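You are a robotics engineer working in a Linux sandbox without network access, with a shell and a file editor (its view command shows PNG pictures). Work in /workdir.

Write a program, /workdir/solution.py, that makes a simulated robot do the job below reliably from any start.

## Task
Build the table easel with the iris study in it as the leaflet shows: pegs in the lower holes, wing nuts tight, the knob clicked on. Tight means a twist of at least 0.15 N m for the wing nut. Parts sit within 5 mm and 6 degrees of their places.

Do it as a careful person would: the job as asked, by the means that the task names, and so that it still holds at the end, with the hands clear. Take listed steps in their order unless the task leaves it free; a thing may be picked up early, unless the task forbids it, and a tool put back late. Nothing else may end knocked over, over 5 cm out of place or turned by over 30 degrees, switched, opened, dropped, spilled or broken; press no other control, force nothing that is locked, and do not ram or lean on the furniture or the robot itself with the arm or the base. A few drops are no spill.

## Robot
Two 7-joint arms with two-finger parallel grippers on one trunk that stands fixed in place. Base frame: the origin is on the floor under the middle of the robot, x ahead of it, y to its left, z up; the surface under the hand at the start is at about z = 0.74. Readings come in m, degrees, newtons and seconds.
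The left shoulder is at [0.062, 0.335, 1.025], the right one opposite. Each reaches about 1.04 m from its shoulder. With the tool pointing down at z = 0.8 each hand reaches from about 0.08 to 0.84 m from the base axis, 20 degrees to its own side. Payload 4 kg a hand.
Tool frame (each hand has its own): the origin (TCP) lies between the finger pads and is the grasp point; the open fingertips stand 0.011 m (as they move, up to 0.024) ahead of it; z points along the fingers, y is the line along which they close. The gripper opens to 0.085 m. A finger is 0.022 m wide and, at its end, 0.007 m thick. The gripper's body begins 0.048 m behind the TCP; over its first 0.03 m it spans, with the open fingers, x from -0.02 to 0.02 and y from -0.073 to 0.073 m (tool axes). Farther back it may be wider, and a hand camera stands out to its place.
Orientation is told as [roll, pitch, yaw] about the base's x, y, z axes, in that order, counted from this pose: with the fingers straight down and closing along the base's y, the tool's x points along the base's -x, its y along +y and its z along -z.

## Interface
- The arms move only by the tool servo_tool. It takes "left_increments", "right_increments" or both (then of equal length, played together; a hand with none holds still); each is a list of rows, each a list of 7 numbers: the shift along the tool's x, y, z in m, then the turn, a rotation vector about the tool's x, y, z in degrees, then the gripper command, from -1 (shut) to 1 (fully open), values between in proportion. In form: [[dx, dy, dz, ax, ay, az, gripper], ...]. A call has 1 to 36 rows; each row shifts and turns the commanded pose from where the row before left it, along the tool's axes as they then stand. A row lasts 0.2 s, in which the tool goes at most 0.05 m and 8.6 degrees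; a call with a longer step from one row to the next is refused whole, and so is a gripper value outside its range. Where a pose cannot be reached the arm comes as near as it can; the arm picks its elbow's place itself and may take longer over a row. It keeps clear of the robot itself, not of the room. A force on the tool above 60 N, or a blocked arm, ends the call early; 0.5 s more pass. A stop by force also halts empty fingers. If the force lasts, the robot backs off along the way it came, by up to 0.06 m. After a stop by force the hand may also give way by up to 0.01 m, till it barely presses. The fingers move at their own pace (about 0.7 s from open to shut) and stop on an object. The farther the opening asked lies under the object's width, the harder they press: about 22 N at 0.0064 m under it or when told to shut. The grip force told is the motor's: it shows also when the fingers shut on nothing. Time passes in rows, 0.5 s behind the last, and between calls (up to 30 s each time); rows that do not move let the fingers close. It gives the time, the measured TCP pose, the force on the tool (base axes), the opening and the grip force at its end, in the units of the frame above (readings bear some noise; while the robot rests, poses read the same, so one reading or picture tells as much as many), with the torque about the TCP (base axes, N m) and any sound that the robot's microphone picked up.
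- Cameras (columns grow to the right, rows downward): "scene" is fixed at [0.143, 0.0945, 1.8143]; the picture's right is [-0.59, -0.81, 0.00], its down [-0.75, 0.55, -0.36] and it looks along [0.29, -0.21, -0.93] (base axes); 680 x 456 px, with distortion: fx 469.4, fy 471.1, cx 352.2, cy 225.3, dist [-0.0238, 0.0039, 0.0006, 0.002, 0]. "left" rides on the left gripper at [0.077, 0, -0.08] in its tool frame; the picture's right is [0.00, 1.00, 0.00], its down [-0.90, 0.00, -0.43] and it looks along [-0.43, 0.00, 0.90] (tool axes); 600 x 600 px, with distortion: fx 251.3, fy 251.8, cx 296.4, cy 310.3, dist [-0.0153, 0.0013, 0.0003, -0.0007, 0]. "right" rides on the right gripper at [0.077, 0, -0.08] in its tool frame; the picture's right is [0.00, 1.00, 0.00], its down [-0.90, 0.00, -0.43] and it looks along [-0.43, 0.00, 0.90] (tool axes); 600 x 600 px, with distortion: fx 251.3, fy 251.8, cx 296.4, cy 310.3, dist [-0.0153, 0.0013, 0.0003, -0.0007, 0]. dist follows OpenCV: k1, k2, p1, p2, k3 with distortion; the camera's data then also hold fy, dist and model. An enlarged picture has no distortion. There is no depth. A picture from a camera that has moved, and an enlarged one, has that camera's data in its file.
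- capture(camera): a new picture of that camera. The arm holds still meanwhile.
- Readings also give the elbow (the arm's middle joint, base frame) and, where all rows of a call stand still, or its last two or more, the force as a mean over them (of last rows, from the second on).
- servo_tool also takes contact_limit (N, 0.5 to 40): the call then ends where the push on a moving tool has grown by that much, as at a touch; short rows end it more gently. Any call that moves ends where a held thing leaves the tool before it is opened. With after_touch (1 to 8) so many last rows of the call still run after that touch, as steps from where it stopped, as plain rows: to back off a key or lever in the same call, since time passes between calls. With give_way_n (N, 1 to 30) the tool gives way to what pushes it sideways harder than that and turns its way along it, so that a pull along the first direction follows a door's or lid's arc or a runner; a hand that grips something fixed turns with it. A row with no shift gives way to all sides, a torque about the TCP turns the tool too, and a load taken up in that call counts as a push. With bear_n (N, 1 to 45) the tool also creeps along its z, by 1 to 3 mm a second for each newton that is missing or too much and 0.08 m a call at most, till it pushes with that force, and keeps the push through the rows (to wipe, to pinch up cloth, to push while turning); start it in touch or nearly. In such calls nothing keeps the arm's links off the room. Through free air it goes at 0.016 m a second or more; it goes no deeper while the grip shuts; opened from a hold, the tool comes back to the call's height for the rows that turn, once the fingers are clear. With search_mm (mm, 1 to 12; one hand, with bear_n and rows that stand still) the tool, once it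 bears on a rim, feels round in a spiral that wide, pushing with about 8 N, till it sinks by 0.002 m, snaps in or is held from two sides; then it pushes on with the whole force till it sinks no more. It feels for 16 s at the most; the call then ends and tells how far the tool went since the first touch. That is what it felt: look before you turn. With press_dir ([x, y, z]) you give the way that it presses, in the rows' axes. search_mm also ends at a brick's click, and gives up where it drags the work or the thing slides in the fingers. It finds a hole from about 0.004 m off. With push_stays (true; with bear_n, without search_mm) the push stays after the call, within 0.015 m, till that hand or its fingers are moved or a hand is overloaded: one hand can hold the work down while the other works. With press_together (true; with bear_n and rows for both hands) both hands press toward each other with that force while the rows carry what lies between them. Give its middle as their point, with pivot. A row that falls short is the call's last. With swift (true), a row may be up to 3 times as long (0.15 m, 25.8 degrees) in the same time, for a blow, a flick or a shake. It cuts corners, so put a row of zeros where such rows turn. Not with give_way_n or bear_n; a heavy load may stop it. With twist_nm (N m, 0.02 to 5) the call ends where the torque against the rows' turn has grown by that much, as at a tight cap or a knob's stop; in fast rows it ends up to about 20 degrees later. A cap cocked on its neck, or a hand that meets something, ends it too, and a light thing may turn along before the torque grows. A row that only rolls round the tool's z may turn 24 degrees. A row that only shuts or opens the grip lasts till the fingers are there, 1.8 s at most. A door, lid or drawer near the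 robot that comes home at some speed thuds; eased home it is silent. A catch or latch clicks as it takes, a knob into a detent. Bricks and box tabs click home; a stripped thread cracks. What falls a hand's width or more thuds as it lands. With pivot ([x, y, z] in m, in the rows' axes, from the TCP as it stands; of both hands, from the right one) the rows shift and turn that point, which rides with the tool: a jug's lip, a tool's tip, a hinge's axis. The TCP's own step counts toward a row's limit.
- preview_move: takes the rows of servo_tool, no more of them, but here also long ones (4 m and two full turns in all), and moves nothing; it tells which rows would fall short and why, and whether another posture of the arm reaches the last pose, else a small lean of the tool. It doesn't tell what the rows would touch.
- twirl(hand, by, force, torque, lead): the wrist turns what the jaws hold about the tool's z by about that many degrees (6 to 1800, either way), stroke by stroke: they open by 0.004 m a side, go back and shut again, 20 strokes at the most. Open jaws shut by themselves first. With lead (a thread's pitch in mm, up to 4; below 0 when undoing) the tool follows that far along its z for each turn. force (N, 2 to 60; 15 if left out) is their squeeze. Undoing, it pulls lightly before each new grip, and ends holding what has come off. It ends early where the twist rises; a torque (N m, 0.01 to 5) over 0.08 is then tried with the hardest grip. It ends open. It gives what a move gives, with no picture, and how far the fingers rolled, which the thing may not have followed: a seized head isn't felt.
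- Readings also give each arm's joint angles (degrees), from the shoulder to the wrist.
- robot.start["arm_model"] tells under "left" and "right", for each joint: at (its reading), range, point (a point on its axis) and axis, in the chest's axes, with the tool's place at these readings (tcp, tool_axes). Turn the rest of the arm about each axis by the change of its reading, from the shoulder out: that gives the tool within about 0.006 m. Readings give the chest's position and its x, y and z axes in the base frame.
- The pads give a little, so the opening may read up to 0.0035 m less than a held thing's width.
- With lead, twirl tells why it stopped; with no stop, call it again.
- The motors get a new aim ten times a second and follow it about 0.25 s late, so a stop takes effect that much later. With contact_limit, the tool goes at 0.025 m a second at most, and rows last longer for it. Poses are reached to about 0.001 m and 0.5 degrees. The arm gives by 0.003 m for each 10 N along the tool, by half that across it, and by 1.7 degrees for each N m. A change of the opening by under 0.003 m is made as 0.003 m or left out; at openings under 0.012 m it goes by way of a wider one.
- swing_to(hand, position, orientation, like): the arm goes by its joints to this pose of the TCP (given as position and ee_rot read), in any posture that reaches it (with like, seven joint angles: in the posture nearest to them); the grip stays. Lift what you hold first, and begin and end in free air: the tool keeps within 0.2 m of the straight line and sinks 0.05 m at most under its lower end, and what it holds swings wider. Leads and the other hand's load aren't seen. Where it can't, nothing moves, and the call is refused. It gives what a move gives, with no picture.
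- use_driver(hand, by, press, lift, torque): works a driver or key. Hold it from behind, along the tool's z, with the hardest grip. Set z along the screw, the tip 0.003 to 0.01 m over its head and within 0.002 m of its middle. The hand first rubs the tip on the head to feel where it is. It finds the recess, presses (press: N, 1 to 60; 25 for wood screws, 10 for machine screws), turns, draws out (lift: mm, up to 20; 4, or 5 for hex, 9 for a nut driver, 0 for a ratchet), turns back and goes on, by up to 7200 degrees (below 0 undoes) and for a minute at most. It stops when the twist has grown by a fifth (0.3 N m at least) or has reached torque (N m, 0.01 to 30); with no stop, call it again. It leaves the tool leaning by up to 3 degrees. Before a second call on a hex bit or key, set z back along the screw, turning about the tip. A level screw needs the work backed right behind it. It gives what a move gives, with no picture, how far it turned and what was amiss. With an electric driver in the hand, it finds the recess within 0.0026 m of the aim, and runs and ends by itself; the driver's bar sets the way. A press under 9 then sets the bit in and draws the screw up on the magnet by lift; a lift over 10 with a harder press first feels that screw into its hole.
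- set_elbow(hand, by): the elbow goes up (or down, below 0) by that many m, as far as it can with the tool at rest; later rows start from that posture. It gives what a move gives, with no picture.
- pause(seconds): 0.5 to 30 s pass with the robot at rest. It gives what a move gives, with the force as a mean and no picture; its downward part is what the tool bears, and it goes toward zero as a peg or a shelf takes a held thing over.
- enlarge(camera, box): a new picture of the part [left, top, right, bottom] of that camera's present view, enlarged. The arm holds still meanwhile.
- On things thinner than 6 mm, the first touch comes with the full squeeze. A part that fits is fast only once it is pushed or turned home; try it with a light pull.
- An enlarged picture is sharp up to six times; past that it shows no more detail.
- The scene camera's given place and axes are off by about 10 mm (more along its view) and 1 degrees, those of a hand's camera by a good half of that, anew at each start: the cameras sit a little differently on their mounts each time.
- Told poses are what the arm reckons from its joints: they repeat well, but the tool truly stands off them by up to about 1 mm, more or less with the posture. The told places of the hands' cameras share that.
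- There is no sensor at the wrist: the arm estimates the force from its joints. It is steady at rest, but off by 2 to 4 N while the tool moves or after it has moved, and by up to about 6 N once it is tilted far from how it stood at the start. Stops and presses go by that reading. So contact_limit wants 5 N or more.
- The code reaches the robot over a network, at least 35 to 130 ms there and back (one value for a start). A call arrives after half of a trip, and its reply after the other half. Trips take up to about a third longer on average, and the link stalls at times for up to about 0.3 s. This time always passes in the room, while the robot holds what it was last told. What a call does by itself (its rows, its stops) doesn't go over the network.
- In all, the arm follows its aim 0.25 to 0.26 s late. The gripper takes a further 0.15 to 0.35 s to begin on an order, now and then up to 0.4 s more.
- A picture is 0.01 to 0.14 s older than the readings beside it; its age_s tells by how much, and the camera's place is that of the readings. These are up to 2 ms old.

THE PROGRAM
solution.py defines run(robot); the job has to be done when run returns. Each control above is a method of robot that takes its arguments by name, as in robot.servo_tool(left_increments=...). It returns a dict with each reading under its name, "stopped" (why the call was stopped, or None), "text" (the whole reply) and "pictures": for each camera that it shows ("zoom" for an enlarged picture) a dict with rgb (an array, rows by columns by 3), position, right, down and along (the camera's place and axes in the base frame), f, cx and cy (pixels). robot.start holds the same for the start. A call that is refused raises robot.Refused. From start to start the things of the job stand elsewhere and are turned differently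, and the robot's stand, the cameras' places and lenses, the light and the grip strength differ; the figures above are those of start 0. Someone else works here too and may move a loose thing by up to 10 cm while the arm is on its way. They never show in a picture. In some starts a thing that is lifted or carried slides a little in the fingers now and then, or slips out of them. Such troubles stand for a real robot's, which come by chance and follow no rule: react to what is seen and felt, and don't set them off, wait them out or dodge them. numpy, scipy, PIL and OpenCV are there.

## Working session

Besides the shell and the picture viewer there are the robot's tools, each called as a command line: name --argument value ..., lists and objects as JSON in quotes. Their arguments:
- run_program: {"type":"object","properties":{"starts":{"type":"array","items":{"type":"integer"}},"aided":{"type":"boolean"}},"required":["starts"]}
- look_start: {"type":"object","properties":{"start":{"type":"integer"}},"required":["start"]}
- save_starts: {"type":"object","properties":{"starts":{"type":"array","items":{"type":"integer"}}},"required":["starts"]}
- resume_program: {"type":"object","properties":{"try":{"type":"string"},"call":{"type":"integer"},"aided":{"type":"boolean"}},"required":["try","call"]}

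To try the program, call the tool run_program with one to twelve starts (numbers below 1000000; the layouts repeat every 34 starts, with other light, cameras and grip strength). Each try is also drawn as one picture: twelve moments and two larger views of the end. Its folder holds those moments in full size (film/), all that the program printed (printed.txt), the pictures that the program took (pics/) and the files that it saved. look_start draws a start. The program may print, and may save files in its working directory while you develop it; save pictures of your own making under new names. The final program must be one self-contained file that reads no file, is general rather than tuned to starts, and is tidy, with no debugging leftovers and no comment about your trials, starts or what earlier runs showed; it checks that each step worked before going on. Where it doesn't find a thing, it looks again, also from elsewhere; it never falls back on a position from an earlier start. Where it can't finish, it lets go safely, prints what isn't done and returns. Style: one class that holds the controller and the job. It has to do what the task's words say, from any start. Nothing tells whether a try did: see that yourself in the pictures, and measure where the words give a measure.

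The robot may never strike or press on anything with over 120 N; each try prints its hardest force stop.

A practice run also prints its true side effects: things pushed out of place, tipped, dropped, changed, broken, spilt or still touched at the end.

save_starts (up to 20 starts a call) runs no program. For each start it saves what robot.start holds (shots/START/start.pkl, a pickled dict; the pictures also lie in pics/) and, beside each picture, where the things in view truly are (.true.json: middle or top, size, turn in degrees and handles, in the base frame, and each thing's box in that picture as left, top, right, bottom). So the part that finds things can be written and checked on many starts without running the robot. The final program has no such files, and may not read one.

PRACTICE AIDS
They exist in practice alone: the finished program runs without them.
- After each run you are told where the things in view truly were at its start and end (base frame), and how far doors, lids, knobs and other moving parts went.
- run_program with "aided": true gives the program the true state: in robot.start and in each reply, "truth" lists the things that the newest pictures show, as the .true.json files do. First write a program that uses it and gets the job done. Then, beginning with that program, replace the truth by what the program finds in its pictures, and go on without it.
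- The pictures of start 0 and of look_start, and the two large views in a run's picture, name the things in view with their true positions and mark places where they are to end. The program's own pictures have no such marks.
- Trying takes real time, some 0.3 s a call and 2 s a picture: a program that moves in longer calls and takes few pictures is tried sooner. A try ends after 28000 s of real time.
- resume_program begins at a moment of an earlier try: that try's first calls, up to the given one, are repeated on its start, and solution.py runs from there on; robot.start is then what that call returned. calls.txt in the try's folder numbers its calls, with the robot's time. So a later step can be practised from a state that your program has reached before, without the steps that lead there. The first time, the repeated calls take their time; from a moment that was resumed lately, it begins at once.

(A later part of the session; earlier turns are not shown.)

```bash
cd /workdir; cat src/c_vision.py src/p_look.py
```

```text
# ---------------------------------------------------------------- pictures

def make_view(picture, camera):
    """A picture without distortion, with its camera's told pose."""
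    image = picture['rgb']
    f, centre = float(picture['f']), np.array([picture['cx'], picture['cy']], float)
    if picture.get('dist') is not None:
        lens = np.array([[f, 0, centre[0]], [0, picture.get('fy', f), centre[1]], [0, 0, 1]])
        ideal = np.array([[f, 0, centre[0]], [0, f, centre[1]], [0, 0, 1]])
        image = cv2.undistort(image, lens, np.asarray(picture['dist'], float), None, ideal)
    axes = np.stack([picture['right'], picture['down'], picture['along']], 1)
    told = frame(Rotation.from_matrix(axes).as_matrix(), picture['position'])
    return Record(camera=camera, image=image, f=f, centre=centre, told=told, pose=told,
                  size=np.array(image.shape[1::-1]), blockers=[], maps={})


def pixels(view, seen):
    """Pixels of points that are given in the camera's frame."""
    return view.centre + view.f * seen[..., :2] / np.maximum(seen[..., 2:], 1e-3)


def project(view, points):
    return pixels(view, apply(inverse(view.pose), points))


def on_plane(view, uv, height):
    uv = np.asarray(uv, float)
    rays = np.concatenate([(uv - view.centre) / view.f, np.ones(uv.shape[:-1] + (1,))], -1) @ view.pose[:3, :3].T
    return view.pose[:3, 3] + rays * ((height - view.pose[2, 3]) / np.minimum(rays[..., 2:], -1e-6))


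def hidden(points, eye, boxes, slack):
    """Whether any of the boxes, made smaller by slack, lies between each point and the eye."""
    if not len(boxes) or not len(points):
        return np.zeros(len(points), bool)
    way = eye - points
    way = np.where(np.abs(way) < 1e-9, 1e-9, way)[:, None]
    a = (boxes[:, :, 0] + slack - points[:, None]) / way
    b = (boxes[:, :, 1] - slack - points[:, None]) / way
    enter, leave = np.minimum(a, b).max(2), np.maximum(a, b).min(2)
    return ((enter < leave) & (leave > 0) & (enter < 1)).any(1)


def edge_table(form, eye):
    """The shape's edges and the outlines of its rods as seen from the eye, fillets allowed for."""
    start, end, first, second = form.start, form.end, form.first, form.second
    sight = unit(eye - (start + end) / 2)
    a, b = (first * sight).sum(1), (second * sight).sum(1)
    facing = np.where(form.convex, np.maximum(a, b) > 0.03, np.minimum(a, b) > 0.03)
    outline = form.convex & (np.minimum(a, b) <= 0)
    facing &= form.sharp | outline
    out = unit(np.cross(end - start, sight))
    out *= np.sign((out * (first + second)).sum(1))[:, None]
    offset = form.radius[:, None] * (np.where(outline[:, None], out, unit(first + second)) - first - second)
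    start, end = start + offset, end + offset
    for x, y, z0, z1, radius in form.rods:
        to = (eye - (x, y, 0)) * (1, 1, 0)
        near = min(radius / max(np.linalg.norm(to), 1e-6), 1.0)
        for side in (-1, 1):
            normal = near * unit(to) + side * np.sqrt(1 - near ** 2) * np.cross(UP, unit(to))
            start = np.vstack([start, (x, y, z0) + radius * normal])
            end = np.vstack([end, (x, y, z1) + radius * normal])
            facing, outline, out = np.append(facing, near < 0.5), np.append(outline, True), np.vstack([out, normal])
    return start, end, facing, outline, out


def edge_samples(view, form, pose, others=(), gap=7.0):
    """Points on the edges of a shape that the view shows; others are (boxes, pose, slack) in the way."""
    to_camera = inverse(view.pose) @ pose
    eye = inverse(to_camera)[:3, 3]
    start, end, facing, outline, out = edge_table(form, eye)
    depth = np.maximum(np.minimum(apply(to_camera, start)[:, 2], apply(to_camera, end)[:, 2]), 0.05)
    across = np.linalg.norm(np.cross(end - start, unit(eye - (start + end) / 2)), axis=1)
    spread = np.cumsum(np.minimum(view.f * across / depth / gap, 150) * facing)
    count = np.diff(np.floor(spread + 0.5), prepend=0).astype(int)
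    edge = np.repeat(np.arange(len(start)), count)
    share = (np.arange(len(edge)) - np.repeat(np.cumsum(count) - count, count) + 0.5) / np.maximum(count[edge], 1)
    points = start[edge] + share[:, None] * (end - start)[edge]
    seen = apply(to_camera, points)
    uv = pixels(view, seen)
    keep = (seen[:, 2] > 0.02) & (uv > 4).all(1) & (uv < view.size - 5).all(1)
    keep[keep] = ~hidden(points[keep] + 0.0015 * unit(eye - points[keep]), eye, form.solids,
                         0.0001 + 0.4 * form.radius.max())
    for boxes, place, slack in (*others, *view.blockers):
        into = inverse(place) @ pose
        keep[keep] = ~hidden(apply(into, points[keep]), apply(into, eye), boxes, slack)
    edge, points, uv = edge[keep], points[keep], uv[keep]
    along = unit(pixels(view, apply(to_camera, points + 1e-4 * unit(end - start)[edge])) - uv)
    normal = along[:, ::-1] * (1, -1)
    normal *= np.where(((pixels(view, apply(to_camera, points + 1e-4 * out[edge])) - uv) * normal).sum(1) < 0,
                       -1, 1)[:, None]
    return Record(points=points, uv=uv, normal=normal, edge=edge, share=share[keep], outline=outline[edge])


def slopes(view):
    """The picture's gradients along its columns and rows, with the dark tones stretched."""
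    if not hasattr(view, 'slopes'):
        image = cv2.GaussianBlur(view.image.astype(np.float32), (0, 0), 0.7)
        image = 255 * ((image + 12) / 267) ** 0.75
        view.slopes = [cv2.Scharr(image, cv2.CV_32F, *d, scale=1 / 32) for d in ((1, 0), (0, 1))]
    return view.slopes


def edge_profiles(view, samples, reach):
    """How strong an edge the picture shows at each step across each sample."""
    steps = np.arange(-reach - 1, reach + 2)
    along = samples.normal[:, ::-1] * (-1, 1)
    total = np.zeros((2, len(along), len(steps), 3), np.float32)
    for side in (-1.5, 0, 1.5):
        at = ((samples.uv + side * along)[:, None] + steps[:, None] * samples.normal[:, None]).astype(np.float32)
        for k, slope in enumerate(slopes(view)):
            total[k] += cv2.remap(slope, at[..., 0], at[..., 1], cv2.INTER_LINEAR) / 3
    across, lengthwise = (np.linalg.norm(total[0] * d[:, None, :1] + total[1] * d[:, None, 1:], axis=2)
                          for d in (samples.normal, along))
    return steps, across, lengthwise


def edge_matches(view, samples, reach, keep=3):
    """For each sample the offsets and strengths of the best picture edges within reach pixels."""
    steps, across, lengthwise = edge_profiles(view, samples, reach)
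    before, here, after = across[:, :-2], across[:, 1:-1], across[:, 2:]
    peak = (here > before) & (here >= after) & (here > 2.5) & (here > 2 * lengthwise[:, 1:-1])
    offset = steps[1:-1] + 0.5 * (before - after) / np.minimum(before - 2 * here + after, -1e-6) * peak
    strength = peak * here / (here + 8)
    best = np.argsort(-strength * np.exp(-0.5 * (offset / reach) ** 2), 1)[:, :keep]
    return np.take_along_axis(offset, best, 1), np.take_along_axis(strength, best, 1)


def fit(arrange, spread, reaches, others, start=None):
    """Fits numbers with the given spreads (or covariance), so that the shapes' edges lie on the pictures' edges.

    arrange(numbers) lists (key, view, camera pose, shape, pose). reaches are the search widths,
    in pixels, of the rounds. The result holds the numbers, their uncertainty and, for each
    listed sight, the number of samples and the share of them that found an edge.
    """
    spread = np.linalg.cholesky(spread) if np.ndim(spread) == 2 else np.diag(spread)
    numbers = np.zeros(len(spread)) if start is None else np.linalg.solve(spread, start)
    information, support = np.eye(len(spread)), []

    def in_camera(x):
        return [inverse(camera) @ pose for _, _, camera, _, pose in arrange(spread @ x)]

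    for reach in reaches:
        sights, now = arrange(spread @ numbers), in_camera(numbers)
        probes = [in_camera(numbers + 1e-3 * e) for e in np.eye(len(spread))]
        rows, offsets, strengths, weights, owners = [], [], [], [], []
        for i, (key, view, camera, form, pose) in enumerate(sights):
            view.pose = camera
            samples = edge_samples(view, form, pose, others(key, view))
            if len(samples.uv) < 6:
                continue
            row = np.zeros((len(samples.uv), len(spread)))
            for k, probe in enumerate(probes):
                if np.abs(probe[i] - now[i]).max() > 1e-13:
                    row[:, k] = ((pixels(view, apply(probe[i], samples.points)) - samples.uv)
                                 * samples.normal).sum(1) / 1e-3
            offset, strength = edge_matches(view, samples, int(np.ceil(reach)))
            rows.append(row)
            offsets.append(offset)
            strengths.append(strength)
            weights.append(1 / (1 + np.bincount(samples.edge)[samples.edge] / 8))
            owners.append(np.full(len(row), i))
        if not rows:
            support = [(0, 0.0)] * len(sights)
            break
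        rows, offsets, strengths, weights, owners = map(np.concatenate, (rows, offsets, strengths, weights, owners))
        step = np.zeros(len(spread))
        for width in np.maximum(reach * np.array([0.6, 0.45, 0.35, 0.25, 0.2, 0.2]), 0.7):
            miss = offsets - (rows @ step)[:, None]
            belief = strengths / (1 + (miss / width) ** 2) ** 2
            pick = belief.argmax(1)[:, None]
            weight = weights * np.take_along_axis(belief, pick, 1)[:, 0] / width ** 2
            information = rows.T @ (rows * weight[:, None]) + np.eye(len(spread))
            step = np.linalg.solve(information, rows.T @ (weight * np.take_along_axis(offsets, pick, 1)[:, 0]) - numbers)
        numbers = numbers + step
        found = ((np.abs(offsets - (rows @ step)[:, None]) < 1.5) & (strengths > 0)).any(1)
        support = [(int((owners == i).sum()), float(found[owners == i].mean()) if (owners == i).any() else 0.0)
                   for i in range(len(sights))]
    cover = spread @ np.linalg.inv(information) @ spread.T
    count = sum(n for n, _ in support)
    return Record(numbers=spread @ numbers, cover=cover, error=np.sqrt(np.diag(cover)), support=support, count=count,
                  share=sum(n * s for n, s in support) / max(count, 1))

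    # ------------------------------------------------------------ measuring in pictures

    def picture(self, hand, points=None, margin=12):
        """A new view from a hand's camera (from the scene camera for no hand), enlarged round the points."""
        lens = hand.lens if hand else self.scene
        mount = hand.mount if hand else self.scene_mount
        lens.pose = (self.tool(hand) @ hand.camera if hand else lens.told) @ mount
        size = lens.size
        if points is not None:
            uv = np.clip(project(lens, points), 0, size - 1)
            share = float(np.clip(((np.ptp(uv, axis=0) + 2 * margin) / size).max(), 1 / 5, 1))
        if points is None or share > 0.9:
            view = make_view(self.call('capture', camera=lens.camera)['pictures'][lens.camera], lens.camera)
        else:
            low = np.clip((uv.min(0) + uv.max(0) - share * size) / 2, 0, size * (1 - share))
            box = np.concatenate([low, low + share * size]).astype(int).tolist()
            view = make_view(self.call('enlarge', camera=lens.camera, box=box)['pictures']['zoom'], lens.camera)
        view.hand, view.pose = hand, view.told @ mount
        if hand:
            hand.pictures += 1
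            hand.camera = between(hand.camera, inverse(self.tool(hand)) @ view.told, 1 / hand.pictures)
            view.tool = view.told @ inverse(hand.camera)
        view.blockers = [(CHEST[None], np.eye(4), 0.0)]
        for each in self.hands:
            boxes = hand_boxes(float(self.reading(each, 'opening')))
            view.blockers += ([(boxes[:9], self.tool(each), 0.0)] if each is hand
                              else as_blockers(self.arm_boxes(each), -0.008))
        return view

    def adjust(self, views, groups, reach, cover=None, without=None):
        """Fits groups of parts to the views; each group is (parts, pivot, spreads in mm and degrees).

        The result tells the new poses, and for each part how many samples were in sight and matched.
        reach is how far off, in metres, the parts may appear at first. Where the easel is among the
        parts, it also tells how the other views lie to the first.
        """
        parts = list({id(part): part for members, _, _ in groups for part in members}.values())
        astray = len(views) - 1 if self.done and any(part is self.parts[0] for part in parts) else 0
        spreads = np.array([spread for _, _, spread in groups] + [CAMERA_PLAY] * astray) * ([MM] * 3 + [np.pi / 180] * 3)
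        free, starts = spreads > 0, [view.pose for view in views]
        pivots = [(pivot, inverse(pivot)) for _, pivot, _ in groups]
        poses, eyes = {}, list(starts)

        def arrange(numbers):
            sixes = np.zeros(spreads.shape)
            sixes[free] = numbers
            poses.update({id(part): part.pose for part in parts})
            for (members, _, _), (pivot, back), six in list(zip(groups, pivots, sixes))[::-1]:
                motion = pivot @ nudge(six) @ back
                poses.update({id(part): motion @ poses[id(part)] for part in members})
            eyes[1:1 + astray] = [start @ nudge(six) for start, six in zip(starts[1:], sixes[len(groups):])]
            return [(part, view, eye, part.sort.form, poses[id(part)]) for view, eye in zip(views, eyes) for part in parts]

        def others(part, _):
            return [(each.sort.form.solids, poses.get(id(each), each.pose), -0.0004) for each in self.parts
                    if each is not part and each is not without and each.pose is not None
                    and np.linalg.norm(each.pose[:3, 3] - part.pose[:3, 3]) < 0.35]

        near = np.median([np.linalg.norm(self.centre(part) - starts[0][:3, 3]) for part in parts])
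        widest = float(np.clip(reach * views[0].f / near, 3, 30))
        prior, count = np.diag(spreads[free] ** 2), free[:len(groups)].sum()
        prior[:count, :count] += 0 if cover is None else cover
        result = fit(arrange, prior, [r for r in (widest, widest / 2, widest / 4) if r > 3] + [3, 2], others)
        sights = arrange(result.numbers)
        for view, start in zip(views, starts):
            view.pose = start
        result.poses, result.eyes = {key: rigid(pose) for key, pose in poses.items()}, list(zip(views, eyes))
        result.score, result.cover = result.count * (result.share - 0.4), result.cover[:count, :count]
        result.seen = {id(part): (0, 0.0) for part in parts}
        for (part, *_), (count, share) in zip(sights, result.support):
            before = result.seen[id(part)]
            result.seen[id(part)] = (before[0] + count, (before[0] * before[1] + count * share) / max(before[0] + count, 1))
        return result

    def accept(self, result):
        """Takes over the poses that a fit has found."""
        for part in self.parts:
            part.pose = result.poses.get(id(part), part.pose)
        for view, eye in result.eyes:
            view.pose = eye
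        if self.done:
            self.site = self.parts[0].pose

    def refit(self, views, parts, pivot, spread, starts, reach):
        """Fits a rigid group of parts from where it is thought to be and from other starts, and keeps what fits best."""
        homes, best = [part.pose for part in parts], None
        for start in [np.eye(4), *starts]:
            for part, home in zip(parts, homes):
                part.pose = pivot @ start @ inverse(pivot) @ home
            result = self.adjust(views, [(parts, pivot @ start, spread)], reach)
            if best is None or result.score > best.score + 3 + 0.1 * abs(best.score):
                best = result
        self.accept(best)
        return best

    def find_easel(self, view, point):
        """Fits the easel to a view; it may have been shoved a little, or turned about a point."""
        for far in (1, 2, 3):
            starts = [start for side in (-far, far)
                      for start in (shift(x=0.005 * side), shift(y=0.005 * side), turn('z', 3.3 * side))]
            result = self.refit([view], self.built(), frame(self.site[:3, :3], point), (3, 3, 1, 0, 0, 2), starts, 0.005)
            if result.count <= 40 or result.share > 0.65:
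                return
        if result.share < 0.4:
            raise Trouble('the easel is not where it was')
```

```bash
cd /workdir; cat src/e_find.py src/d_parts.py
```

```text
# ---------------------------------------------------------------- finding things in a picture

TONES = {'light': 0.15, 'dark': -0.3, 'brass': 0.0, 'paper': 0.8}
BOARD = shape([block(420, (0, 3), (0, 297))])
BOARD_LEAN = turn('x', -30)
BLOSSOMS = np.array([(-21.5, -6, 87), (4.5, -6, 115), (26.5, -6, 76)]) * MM


def silhouette(view, things):
    """The pixels that the things, each (boxes, pose, slack), cover."""
    mask = np.zeros(view.size[::-1], np.uint8)
    for boxes, pose, slack in things:
        for box in boxes:
            seen = apply(inverse(view.pose) @ pose, corners(np.linspace(box[:, 0] + slack, box[:, 1] - slack, 4, axis=1)))
            uv = np.clip(pixels(view, seen[seen[:, 2] > 0.01]), -1e4, 1e4)
            if len(uv) > 2:
                cv2.fillConvexPoly(mask, cv2.convexHull(uv.round().astype(np.int32)), 1)
    return mask > 0


def tone_map(view, tone, covered=()):
    """How much each pixel looks like this stuff rather than the grey table: its warmth and a share of its brightness."""
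    image = cv2.GaussianBlur(view.image.astype(np.float32), (0, 0), 0.7) + 8
    tones = np.log(image[..., 0] / image[..., 2]) + TONES[tone] * np.log(image.mean(2))
    return np.where(silhouette(view, [*view.blockers, *covered]), np.nan, tones)


def foreground(view, tone, covered, height):
    """From 0 where a pixel shows the bare table to 1 where it shows such stuff; NaN where it is covered."""
    tones = tone_map(view, tone, covered)
    width = int(0.1 * view.f / np.linalg.norm(on_plane(view, view.centre, height) - view.pose[:3, 3])) + 9
    smooth = cv2.medianBlur(np.nan_to_num(tones, nan=9), 5)
    bare = np.minimum(ndimage.grey_opening(smooth, width), np.percentile(smooth, 15) + 0.3)
    return np.clip((tones - bare - 0.12) / 0.28, 0, 1)


def violet(view):
    """From 0 to 1, how much each pixel looks like an iris; NaN where it is covered."""
    if 'violet' not in view.maps:
        tones = np.log(cv2.GaussianBlur(view.image.astype(np.float32), (0, 0), 0.7) + 8) @ np.float32((0.5, -1, 0.5))
        tones = np.clip((tones - np.median(tones) - 0.06) / 0.15, 0, 1)
        view.maps['violet'] = np.where(silhouette(view, view.blockers), np.nan, tones)
    return view.maps['violet']


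def look_up(view, image, seen):
    """The image's values at points that are given in the camera's frame; NaN outside of it."""
    uv = pixels(view, seen).astype(np.float32).reshape(-1, 2)
    rows = np.resize(uv, (len(uv) // 1000 + 1, 1000, 2))
    values = cv2.remap(np.asarray(image, np.float32), rows, None, cv2.INTER_NEAREST, borderValue=np.nan)
    return values.ravel()[:len(uv)].reshape(seen.shape[:-1])


def probes(points, sides):
    """Sets of two points on a thing and two beside it, in an order that goes round its sides; each side weighs alike."""
    sides = np.array(sides)
    counts = np.bincount(sides)[sides]
    rank = np.array([(sides[:i] == side).sum() for i, side in enumerate(sides)])
    order = np.argsort(rank, kind='stable')
    return Record(points=np.array(points)[order], weights=1 / counts[order] / len(set(sides)))


def outline_of(sort, pose):
    """The probes round a part that lies in this pose."""
    upward = np.abs(pose[2, :3]).argmax()
    across = np.delete(np.arange(3), upward)
    boxes = sort.form.hull[:, [*across, upward]]
    boxes = boxes[np.ptp(boxes[:, :2], axis=2).min(1) > 0.0061]
    points, sides = [], []
    for (side, (axis, end)), box in itertools.product(enumerate(itertools.product((0, 1), (0, 1))), boxes):
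        count = int(np.ptp(box[1 - axis]) / 0.022) + 2
        for share in 0.5 + ((0.25 + 0.618 * np.arange(count)) % 1 - 0.5) * (1 - 1 / count):
            rim, out = np.zeros(2), np.eye(2)[axis] * (2 * end - 1)
            rim[axis], rim[1 - axis] = box[axis, end], box[1 - axis, 0] + share * np.ptp(box[1 - axis])
            inner, outer = rim - (0.002 if sort.small else 0.003) * out, rim + 0.0035 * out
            under, beside = (boxes[((p > boxes[:, :2, 0] - 0.001) & (p < boxes[:, :2, 1] + 0.001)).all(1)]
                             for p in (inner, outer))
            if not len(beside):
                low, top = under[:, 2, 0].min(), under[:, 2, 1].max()
                points.append([(*inner, top - 0.003), (*inner, low + 0.003), (*outer, top), (*outer, low)])
                sides.append(side)
    return probes(apply(pose, np.array(points)[..., np.argsort([*across, upward])]), sides)


def blossom_outline(pose):
    """The probes round the three irises on a study in this pose."""
    outs = [(np.cos(angle), 0, 1.25 * np.sin(angle)) for angle in np.radians([90, 0, 180, 270, 45, 225, 135, 315])]
    points = [blossom + np.outer([0.001, 0.006, 0.02, 0.02], out) for out in outs for blossom in BLOSSOMS]
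    return probes(apply(pose, np.array(points)), [0, 1, 2] * len(outs))


def flipped(sort, pose):
    """The pose of a lying part, turned end for end within its outline."""
    points = apply(inverse(pose), outline_of(sort, pose).points).reshape(-1, 3)
    return about(apply(pose, (points.min(0) + points.max(0)) / 2), turn('z', 180)) @ pose


def lookalikes(sort, pose):
    """The pose of a lying part, and the others with much the same outline: rolled, turned over or end for end."""
    rests, poses = sorted(sort.rests, key=lambda rest: -rest[2, :3] @ pose[2, :3]), []
    for rest in rests:
        facing, other = rest[2, :3] @ rests[0][2, :3], pose @ inverse(rests[0]) @ rest
        for each in [other] * bool(facing > 0.75) if sort.small else [other, flipped(sort, other)] * bool(abs(facing) > 0.75):
            if all(apart(each @ alike, known)[1] > 10 for known in poses for alike in sort.alike):
                poses.append(each)
    angles = [90] if sort is KINDS['upright'] else range(30, 180, 30) if sort is KINDS['nut'] and pose[2, 2] > 0.9 else []
    return poses + [each @ turn('z', angle) for each in poses for angle in angles]


def bored(view, pose):
    """Counts the holes that a view shows on an upright where this pose has them, less the places that belie it."""
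    verdict, light = 0.0, np.where(silhouette(view, view.blockers), np.nan, cv2.blur(view.image[..., 0], (3, 3)))
    for angle in range(0, 360, 90):
        face = inverse(view.pose) @ pose @ turn('z', angle) @ shift(0, 0.009)
        line = look_up(view, light, apply(face, np.outer(np.arange(178) * MM, UP)))
        for middle in (58, 86) if -unit(face[:3, 3] + 0.07 * face[:3, 2]) @ face[:3, 1] > 0.45 else ():
            around = line[middle - 13:middle + 14]
            if np.isfinite(around).all():
                dark = around[8:-8].min() < 0.6 * min(np.median(around[:5]), np.median(around[-5:]))
                verdict += (1 if dark else -0.5) * (-1 if angle % 180 else 1)
    return verdict


def painted(view, pose):
    """Above 0 if the view shows the irises on the front of the study or none on its back; below 0 the other way round."""
    facing = unit(apply(inverse(pose), view.pose[:3, 3]) - BLOSSOMS.mean(0))[1]
    contrast, sight = stands_out(view, violet(view), blossom_outline(pose @ turn('z', 180 * (facing > 0))))
    return -facing * np.clip(contrast / 0.2 - 1, -0.5, 1) if abs(facing) > 0.15 and sight > 0.7 else 0.0


def board_outline():
    """The probes round the leaflet."""
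    points, sides = [], []
    for side, out in enumerate(np.array([(0, 0, -1), (-1, 0, 0), (1, 0, 0), (0, 0, 1)])):
        for share in (np.arange(9) * 0.618 + 0.5) % 1 * 1.8 - 0.9:
            rim = BOARD.middle + (out + share * out[::-1]) * np.ptp(BOARD.bounds, axis=1) / 2
            points.append(apply(BOARD_LEAN, rim + np.array([[-0.012], [-0.012], [0.014], [0.014]]) * out))
            sides.append(side)
    return probes(points, sides)


def contrasts(values):
    """How well each probe stands out, up to 1; NaN where it is out of sight."""
    inner = np.fmin(values[..., 0], values[..., 1])
    return np.clip(inner - np.fmin(values[..., 2], values[..., 3]), -0.5, 1)


def stands_out(view, stuff, outline):
    """How well a thing's outline shows in a map of its stuff, and the share of it that is in sight."""
    found = contrasts(look_up(view, stuff, apply(inverse(view.pose), outline.points)))
    sight = outline.weights @ np.isfinite(found)
    return float(outline.weights @ np.nan_to_num(found) / max(sight, 1e-6)), float(sight)


def best_places(view, stuff, outline, spots, yaws, count):
    """The poses, at the spots and headings, in which a thing's outline shows best in a map of its stuff, with scores."""
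    to_camera = inverse(view.pose)
    turns = np.array([turn('z', yaw) for yaw in yaws])
    offsets = np.einsum('ij,njk,pqk->pnqi', to_camera[:3, :3], turns[:, :3, :3], outline.points).astype(np.float32)
    origins = apply(to_camera, spots).astype(np.float32)
    filled = sum(np.nan_to_num(look_up(view, stuff, origins[:, None] + offset[:, 0]), nan=0.6) for offset in offsets[:6])
    spot, yaw = np.divmod(np.argsort(-filled, None)[:max(filled.size // 6, 5000)], len(yaws))
    scores = np.zeros(len(spot))
    for k, (offset, weight) in enumerate(zip(offsets, outline.weights)):
        scores += weight * np.nan_to_num(contrasts(look_up(view, stuff, origins[spot, None] + offset[yaw])))
        if k % 4 == 3 or k == len(offsets) - 1:
            best = np.argsort(-scores)[:max(len(scores) // 5, 3000)]
            spot, yaw, scores = spot[best], yaw[best], scores[best]
    places = []
    while len(scores) and len(places) < count:
        turned = (yaws[yaw] - yaws[yaw[0]] + 180) % 360 - 180
        near = (np.linalg.norm(spots[spot] - spots[spot[0]], axis=1) < 0.015) & (np.abs(turned) < 40)
        good = near & (scores > scores[0] - 0.03)
        places.append((shift(*spots[spot[good]].mean(0)) @ turn('z', yaws[yaw[0]] + turned[good].mean()), float(scores[0])))
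        spot, yaw, scores = spot[~near], yaw[~near], scores[~near]
    return places


def plane_grid(middle, radius, pace):
    """A square of points round a point, at its height."""
    steps = np.arange(-int(radius / pace), int(radius / pace) + 1) * pace
    return middle + np.stack([*np.meshgrid(steps, steps, indexing='ij'), np.zeros((len(steps),) * 2)], -1)


def table_corner(view, middle, yaws, pace=0.005):
    """The pose of the table's front left corner, x toward the back, and how long its two edges were seen.

    They are the lines, at one of the headings, along which the grey top meets the warm floor.
    """
    points = plane_grid(middle, 0.9, pace)
    warmth = look_up(view, tone_map(view, 'brass'), apply(inverse(view.pose), points))
    grey = np.nanpercentile(warmth[np.linalg.norm(points - middle, axis=2) < 0.3], 30)
    bare = np.where(np.isnan(warmth), np.nan, ndimage.grey_opening(np.nan_to_num(warmth - grey, nan=-9), 9))
    half, best = len(points) // 2, (0.0, np.eye(4), (0.0, 0.0))

    def votes(inside, outside):
        return np.nan_to_num(np.clip((outside - inside) / 0.4 - 0.5, 0, 1) * (np.abs(inside) < 0.4))

    for yaw in yaws:
        turned = cv2.warpAffine(bare, cv2.getRotationMatrix2D((half, half), -yaw, 1), bare.shape,
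                                flags=cv2.INTER_NEAREST, borderValue=np.nan)
        fronts = ndimage.uniform_filter1d(votes(turned[4:half], turned[:half - 4]).sum(1), 3)
        front = fronts.argmax() + 2
        lefts = ndimage.uniform_filter1d(votes(turned[front:, half:-4], turned[front:, half + 4:]).sum(0), 3)
        corner = shift(*middle) @ turn('z', yaw) @ shift((front - half) * pace, (lefts.argmax() + 2) * pace)
        best = max(best, (fronts.max() + lefts.max(), corner, (fronts.max() * pace, lefts.max() * pace)),
                   key=lambda entry: entry[0])
    return best[1:]


# ---------------------------------------------------------------- the parts

def pair(make):
    """What make gives for the left and for the right side, in one list."""
    return [thing for side in (-1, 1) for thing in make(side)]


def bores(radius, height):
    return pair(lambda s: ring((70 * s, 0, 0), 2, radius, -1, True) + ring((70 * s, 0, height), 2, radius, 1, True))


def slot(floor=-1):
    return block(25, 11, (floor, 60))


def kind(form, tone, rests, grips, turns=1, heavy=False):
    """A kind of part.

    rests names the axes that may point up as it lies loose, the usual one first. grips lists the
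    closing axis and the block between the pads, with 'round' where they touch it along a line only.
    Turned about its z by a turns-th of a circle, it is the same.
    """
    ups = {'z': np.eye(4), '-z': turn('x', 180), 'y': turn('x', 90), '-y': turn('x', -90),
           'x': turn('y', -90), '-x': turn('y', 90)}
    lying = []
    for name in rests.split():
        outline = apply(ups[name], corners(form.bounds))
        lying.append(shift(*-outline.mean(0)[:2], -outline[:, 2].min()) @ ups[name])
    return Record(form=form, tone=tone, rests=lying, layings=[(rest, np.eye(4)) for rest in lying], grips=grips,
                  heavy=heavy, grasps=None,
                  small=np.ptp(form.bounds, axis=1).max() < 0.04,
                  alike=np.array([turn('z', 360 * i / turns) for i in range(turns)]))


WING = [(6.5, 1.65), (11.9, 4.1), (16.8, 12.9), (15.9, 17.8), (11.3, 17.8), (6.2, 10.1)]
KINDS = {
    'sole': kind(shape([block(210, 50, (0, 28))],
                       [slot(8)] + pair(lambda s: [block((70 * s - 15.5, 70 * s + 15.5), 60, (12, 40))])),
                 'dark', 'z -z y', [('y', block(100, 50, (0, 28))), ('z', block(100, 50, (0, 28)))], 2, heavy=True),
    'foot': kind(shape([block(30, (-85, 75), (0, 20)), block(30, 72, (0, 52))],
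                       [block(40, 51, (-1, 12)), block(19, 19, (-1, 60))], [(0, -66, 20, 32.5, 4)],
                       ring((0, -66, 33.5), 2, 3.3, 1) + ring((0, -66, 20), 2, 4, 1, convex=False), fillet=0.6),
                 'light', 'z x -x -z', [('x', block(30, 72, (12, 52))), ('y', block(30, 72, (20, 52)))]),
    'upright': kind(shape([block(18, 18, (0, 178))], [], [(0, 0, 178, 201, 3)],
                          pair(lambda s: ring((0, 9 * s, 58), 1, 4.4, s, True) + ring((0, 9 * s, 86), 1, 4.4, s, True))
                          + ring((0, 0, 201), 2, 2, 1), fillet=0.3),
                    'light', '-y x', [('x', block(18, 18, (0, 178))), ('y', block(18, 18, (0, 178)))], 2),
    'peg': kind(shape(rods=[(0, 0, 0, 19, 7), (0, 0, -16, 0, 4)], extra=[block(4, 4, (-17, 20))],
                      lines=ring((0, 0, 0), 2, 7, -1) + ring((0, 0, 20), 2, 6, 1) + ring((0, 0, -17), 2, 3, -1)),
                'dark', 'y -z', [('x', block(14, 14, (0, 19)), 'round')], 12),
    'trough': kind(shape([block(176, 34, (0, 16))], [block(116, 24, (5, 30))], lines=bores(4.6, 16), fillet=0.3),
                   'light', 'z -z y', [('y', block(176, 34, (0, 16))), ('z', block(176, 34, (0, 16)))], 2),
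    'ledge': kind(shape([block(190, (-40, 18), (0, 16))], [slot(), block(108, (-28, -14.4), (5, 30))]
                        + pair(lambda s: [block((70 * s - 9.5, 70 * s + 9.5), 19, 60)]), fillet=0.3),
                  'light', 'z -z y -y', [('y', block(190, (-40, 18), (0, 16))), ('z', block(190, (-40, 18), (0, 16)))]),
    'rail': kind(shape([block(176, 28.5, (0, 12))], [slot()], lines=bores(3.87, 12), fillet=0.3),
                 'light', 'z y', [('y', block(176, 28.5, (0, 12))), ('z', block(176, 28.5, (0, 12)))], 2),
    'nut': kind(shape(rods=[(0, 0, 0, 9.15, 6.5)],
                      extra=pair(lambda s: [block(sorted((6.5 * s, 12.8 * s)), 2.5, (3, 12)),
                                            block(sorted((10.2 * s, 16.9 * s)), 2.5, (9, 17.8))]),
                      lines=ring((0, 0, 0), 2, 6.5, -1) + ring((0, 0, 9.15), 2, 6.5, 1)
                      + pair(lambda s: plate([(s * x, z) for x, z in WING][::s], 2.5))),
                'brass', 'y z', [], 2),
    'mast': kind(shape([block(24, 10, (0, 248))], [], [(0, 0, 248, 257, 3)], ring((0, 0, 257), 2, 2.5, 1), fillet=0.7),
                 'light', 'x y', [('y', block(24, 10, (0, 248))), ('x', block(24, 10, (0, 248)))], 2),
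    'study': kind(shape([block(100, 12, (0, 147))], fillet=0.3),
                  'paper', 'z -y y x -x', [('y', block(100, 12, (121, 147)))]),
    'clamp': kind(shape([block(52, (-35, 12), (0, 18))], [block(25.5, 11.5, 60), block(60, (-28.6, -13.5), (-1, 5))],
                        fillet=0.7),
                  'light', 'z -z y -y x -x', [('x', block(52, (-35, 12), (0, 18))), ('y', block(52, (-35, 12), (0, 18))),
                                              ('z', block(52, (-35, 12), (0, 18)))]),
    'knob': kind(shape(rods=[(0, 0, 0, 13, 11)], extra=[block(8, 8, (0, 16))],
                       lines=ring((0, 0, 0), 2, 11, -1), contours=ring((0, 0, 13), 2, 11, 1)),
                 'dark', 'z -z y', [('x', block(22, 22, (0, 13)), 'round')], 12),
}
FINGER_ROOM = 0.007
WEAK = 3.5

# Let go on its side, a wing nut may tip onto its wings. From a lean it rights itself on its base.
NUT_PITCH = 31
KINDS['nut'].rests.append(KINDS['nut'].rests[0] @ about((0, -0.0065, 0.00915), turn('x', NUT_PITCH)))
KINDS['nut'].layings = [(KINDS['nut'].rests[1], about((0, -0.0065 * side, 0), turn('x', 32 * side)))
                        for side in (0, 1, -1)] + KINDS['nut'].layings[:1]

# A round part that stands on its wrong end is let go at a lean, so that it falls on its side.
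KINDS['peg'].layings.append((KINDS['peg'].rests[0], about((0, -0.007, 0.019), turn('x', 30))))
KINDS['knob'].layings.append((KINDS['knob'].rests[2], about((0, -0.011, 0.013), turn('x', 18))))


def block_pinches(sort):
    """Yields the pinches of a part's grips: the pose of the fingertips' middle, the width and the cost."""
    for name, box, *touch in sort.grips:
        closing = 'xyz'.index(name)
        short, long = sorted({0, 1, 2} - {closing}, key=lambda a: box[a, 1] - box[a, 0])
        if touch:
            short, long = 1 - closing, 2
        size = box[:, 1] - box[:, 0]
        spots = np.tile(box.mean(1), (int(size[long] / 0.002) + 1, 1 if touch else int(size[short] / 0.002) + 1, 1))
        spots[..., long] += np.linspace(-0.48, 0.48, spots.shape[0])[:, None] * size[long]
        spots[..., short] += 0 if touch else np.linspace(-0.45, 0.45, spots.shape[1]) * size[short]
        spots = spots.reshape(-1, 3)
        full = min(len(spots), 11 if touch else 110)
        pace, brim = np.clip(size[long] / 8, 0.0015, 0.012), 0.003 if touch else 1e-9
        for angle in np.radians(np.arange(0, 360, 15)):
            z = np.cos(angle) * np.eye(3)[long] + np.sin(angle) * np.eye(3)[short]
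            rotation = np.stack([np.cross(np.eye(3)[closing], z), np.eye(3)[closing], z], 1)
            depths = [np.sign(z[short]) * (size[short] / 2 - spare - 0.011 * abs(z[long]))
                      for spare in (0.0022, 0.006, 0.013, 0.022)] if abs(z[short]) > 0.01 else [0.0]
            for depth, along in itertools.product(depths, np.arange(-size[long] / 2 - 0.006, size[long] / 2 + 0.01, pace)):
                tip = box.mean(1) + depth * np.eye(3)[short] + along * np.eye(3)[long]
                seen = (spots - tip) @ rotation
                held = np.clip(np.min([0.011 - np.abs(seen[:, 0]), -seen[:, 2], seen[:, 2] + 0.034], 0) / brim, 0, 1)
                if held.sum() >= (3.5 if touch else 0.45 * min(full, 60)):
                    lever = np.linalg.norm(np.delete(held @ spots / held.sum() - sort.form.middle, closing))
                    yield (frame(rotation, tip), size[closing],
                           2 * (1 - min(held.sum() / full, 1)) + (lever / (0.012 if sort.heavy else 0.09)) ** 2)


def corner_pinches(mouth, gap):
    """Yields the leaning pinches that dip a corner of the pads into a gap, with its mouth's y along the closing."""
    for lean in np.radians([30, 45, 60, -30, -45, -60]):
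        depth = min((gap - 0.0032) * abs(np.sin(2 * lean)) / 2, 0.0058)
        yield (mouth @ shift(-depth / np.tan(2 * lean), 0, -depth) @ turn('y', -np.degrees(lean))
               @ shift(0.011 * np.sign(lean)) @ frame(FINGERS_DOWN))


def wall_pinches(x, y, z, gap, width):
    """Yields the pinches, lengthwise, from a gap in a part's top; they serve where a plain one is out of reach."""
    for side in (-1, 1):
        for pinch in corner_pinches(shift(side * x * MM, y * MM, z * MM) @ turn('z', 90), gap * MM):
            yield pinch, width * MM, WEAK


def nut_pinches():
    """Yields the pinches of a wing nut: its boss from above or by its faces, and its wing tips."""
    yield frame(FINGERS_DOWN, (0, 0, 0.0027)), 0.013, 0.0
    for side in (0, 180):
        tips = turn('z', side) @ frame([[0, 1, 0], [0, 0, -1], [-1, 0, 0]], (0, 0, 0.0135))
        for (pitch, depth, cost), lean in itertools.product(((0, 0.0056, 0), (NUT_PITCH, 0.0024, 1.5)), range(-45, 46, 15)):
            margin = depth / (np.cos(np.radians(lean)) + abs(np.sin(np.radians(lean))))
            yield (tips @ turn('y', lean - pitch) @ shift(np.sign(lean) * (0.011 - margin), 0, margin), 0.034,
                   cost + (lean / 30) ** 2)
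        for pinch in corner_pinches(turn('z', side) @ shift(0, 0.00125, 0.0046) @ turn('x', -90), 0.0118):
            yield pinch, 0.0092, WEAK


def grasps_of(sort):
    """All the ways to pinch a kind of part: tool poses in its frame, widths, the hand's boxes and costs."""
    if sort.grasps is not None:
        return sort.grasps
    special = {'nut': nut_pinches(), 'ledge': wall_pinches(74.5, -21.2, 16, 13.6, 41),
               'sole': wall_pinches(33.5, 0, 28, 11, 42)}
    pinches = [*block_pinches(sort), *(pinch for name in special if KINDS[name] is sort for pinch in special[name])]
    found = [(pinch @ shift(0, 0, -fingertip(width)) @ turn('z', flip), width, cost)
             for pinch, width, cost in pinches for flip in (0, 180)]
    tools, widths, costs = map(np.array, zip(*found))
    boxes = np.array([hand_boxes(w, FINGER_ROOM) for w in np.unique(widths)])[np.unique(widths, return_inverse=True)[1]]
    fine = (costs < 4) & (clearance(placed(boxes, tools), placed(sort.form.body, np.eye(4))[0], 0.001) > -0.0003)
    fine = np.nonzero(fine)[0][np.argsort(costs[fine], kind='stable')]
    copies = sort.alike[:max(len(sort.alike) // 2, 1)]
    index = np.repeat(fine, len(copies))
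    sort.grasps = Record(tool=(copies @ tools[fine, None]).reshape(-1, 4, 4), width=widths[index],
                         boxes=boxes[index], cost=costs[index])
    return sort.grasps


def step(name, seat, mates, leads, sights=(), stands=np.eye(4), slack=5.0):
    """A step of the leaflet, in the sole's frame and in mm.

    mates are the earlier steps whose parts take this one, each with the point where it enters. leads
    are the offsets that the part passes, counted back from its seat; sights its points that have to be seen.
    Within the slack of its seat, nothing is left that the part could catch on.
    """
    return Record(name=name, seat=shift(*np.array(seat) * MM) @ stands, leads=np.array(leads) * MM, slack=slack * MM,
                  mates=[(number, np.array(point) * MM) for number, point in mates], sights=np.array(sights) * MM)


SIDES = ((0, -70), (1, 70))
LEAFLET = (
    [step('sole', (0, 0, 0), [], [(0, 0, 70)])]
    + [step('foot', (x, 0, 0), [(0, (x, 0, 28))], [(0, 0, 22), (0, 0, 50)]) for _, x in SIDES]
    + [step('upright', (x, 0, 12), [(1 + i, (x, 0, 52))], [(0, 0, 46), (0, 0, 66)], [(0, 0, 0), (0, 0, -20)])
       for i, x in SIDES]
    + [step('peg', (x, -9, 70), [(3 + i, (x, -9, 70))], [(0, -23, 0), (0, -45, 0)], [(0, 0, -25)], turn('x', 90), 2.5)
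       for i, x in SIDES]
    + [step('trough', (0, -66, 20), [(1 + i, (x, -66, 33)) for i, x in SIDES], [(0, 0, 19), (0, -15, 45)]),
       step('ledge', (0, 0, 77), [(3 + i, (x, 0, 190)) for i, x in SIDES], [(0, 0, 142), (0, 0, 162)]),
       step('rail', (0, 0, 190), [(3 + i, (x, 0, 213)) for i, x in SIDES], [(0, 0, 29), (0, 0, 49)])]
    + [step('nut', (x, 0, 207.8), [(3 + i, (x, 0, 213))], [(0, 0, 12), (0, 0, 35)], slack=2.6) for i, x in SIDES]
    + [step('mast', (0, 0, 8), [(9, (0, 0, 202))], [(0, 0, 200), (0, 0, 220)], [(0, 0, 0), (0, 0, -20)]),
       step('study', (0, -21.2, 82), [(8, (0, -21.2, 93))], [(0, 0, 17), (0, -40, 35)]),
       step('clamp', (0, 0, 224), [(12, (0, 0, 256))], [(0, 0, 47), (0, 0, 67)], slack=2.6),
       step('knob', (0, 0, 256), [(12, (0, 0, 265))], [(0, 0, 15), (0, 0, 35)])])
LEDGE, RAIL, STUDY = 8, 9, 13
PEGS = slice(5, 7)
PEG_CHECKS = (11, 12, 16)

# How far a part may be off its seat: along x, y and z in mm, and about them in degrees.
PLAY = {'sole': (1.5, 1.5, 0.8, 0.15, 0.15, 0.6), 'foot': (0.35, 0.35, 0.05, 0, 0, 0.5),
        'upright': (0.5, 0.5, 0.1, 0.4, 0.4, 1.5), 'peg': (1, 1, 1, 0, 0, 0), 'trough': (0.7, 0.7, 0.2, 0, 0, 0.4),
        'ledge': (1, 1, 0.5, 0.7, 0.4, 0.5), 'rail': (1.5, 1.5, 0.2, 0.3, 0.2, 0.6), 'nut': (1, 1, 0.5, 0, 0, 5),
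        'mast': (0.5, 0.5, 0.1, 0.3, 0.3, 2), 'study': (3, 0.6, 0.5, 1, 0.3, 0.6), 'clamp': (1.5, 1.5, 1, 2, 1, 1.5),
        'knob': (1.5, 1.5, 1, 0, 0, 0)}
```

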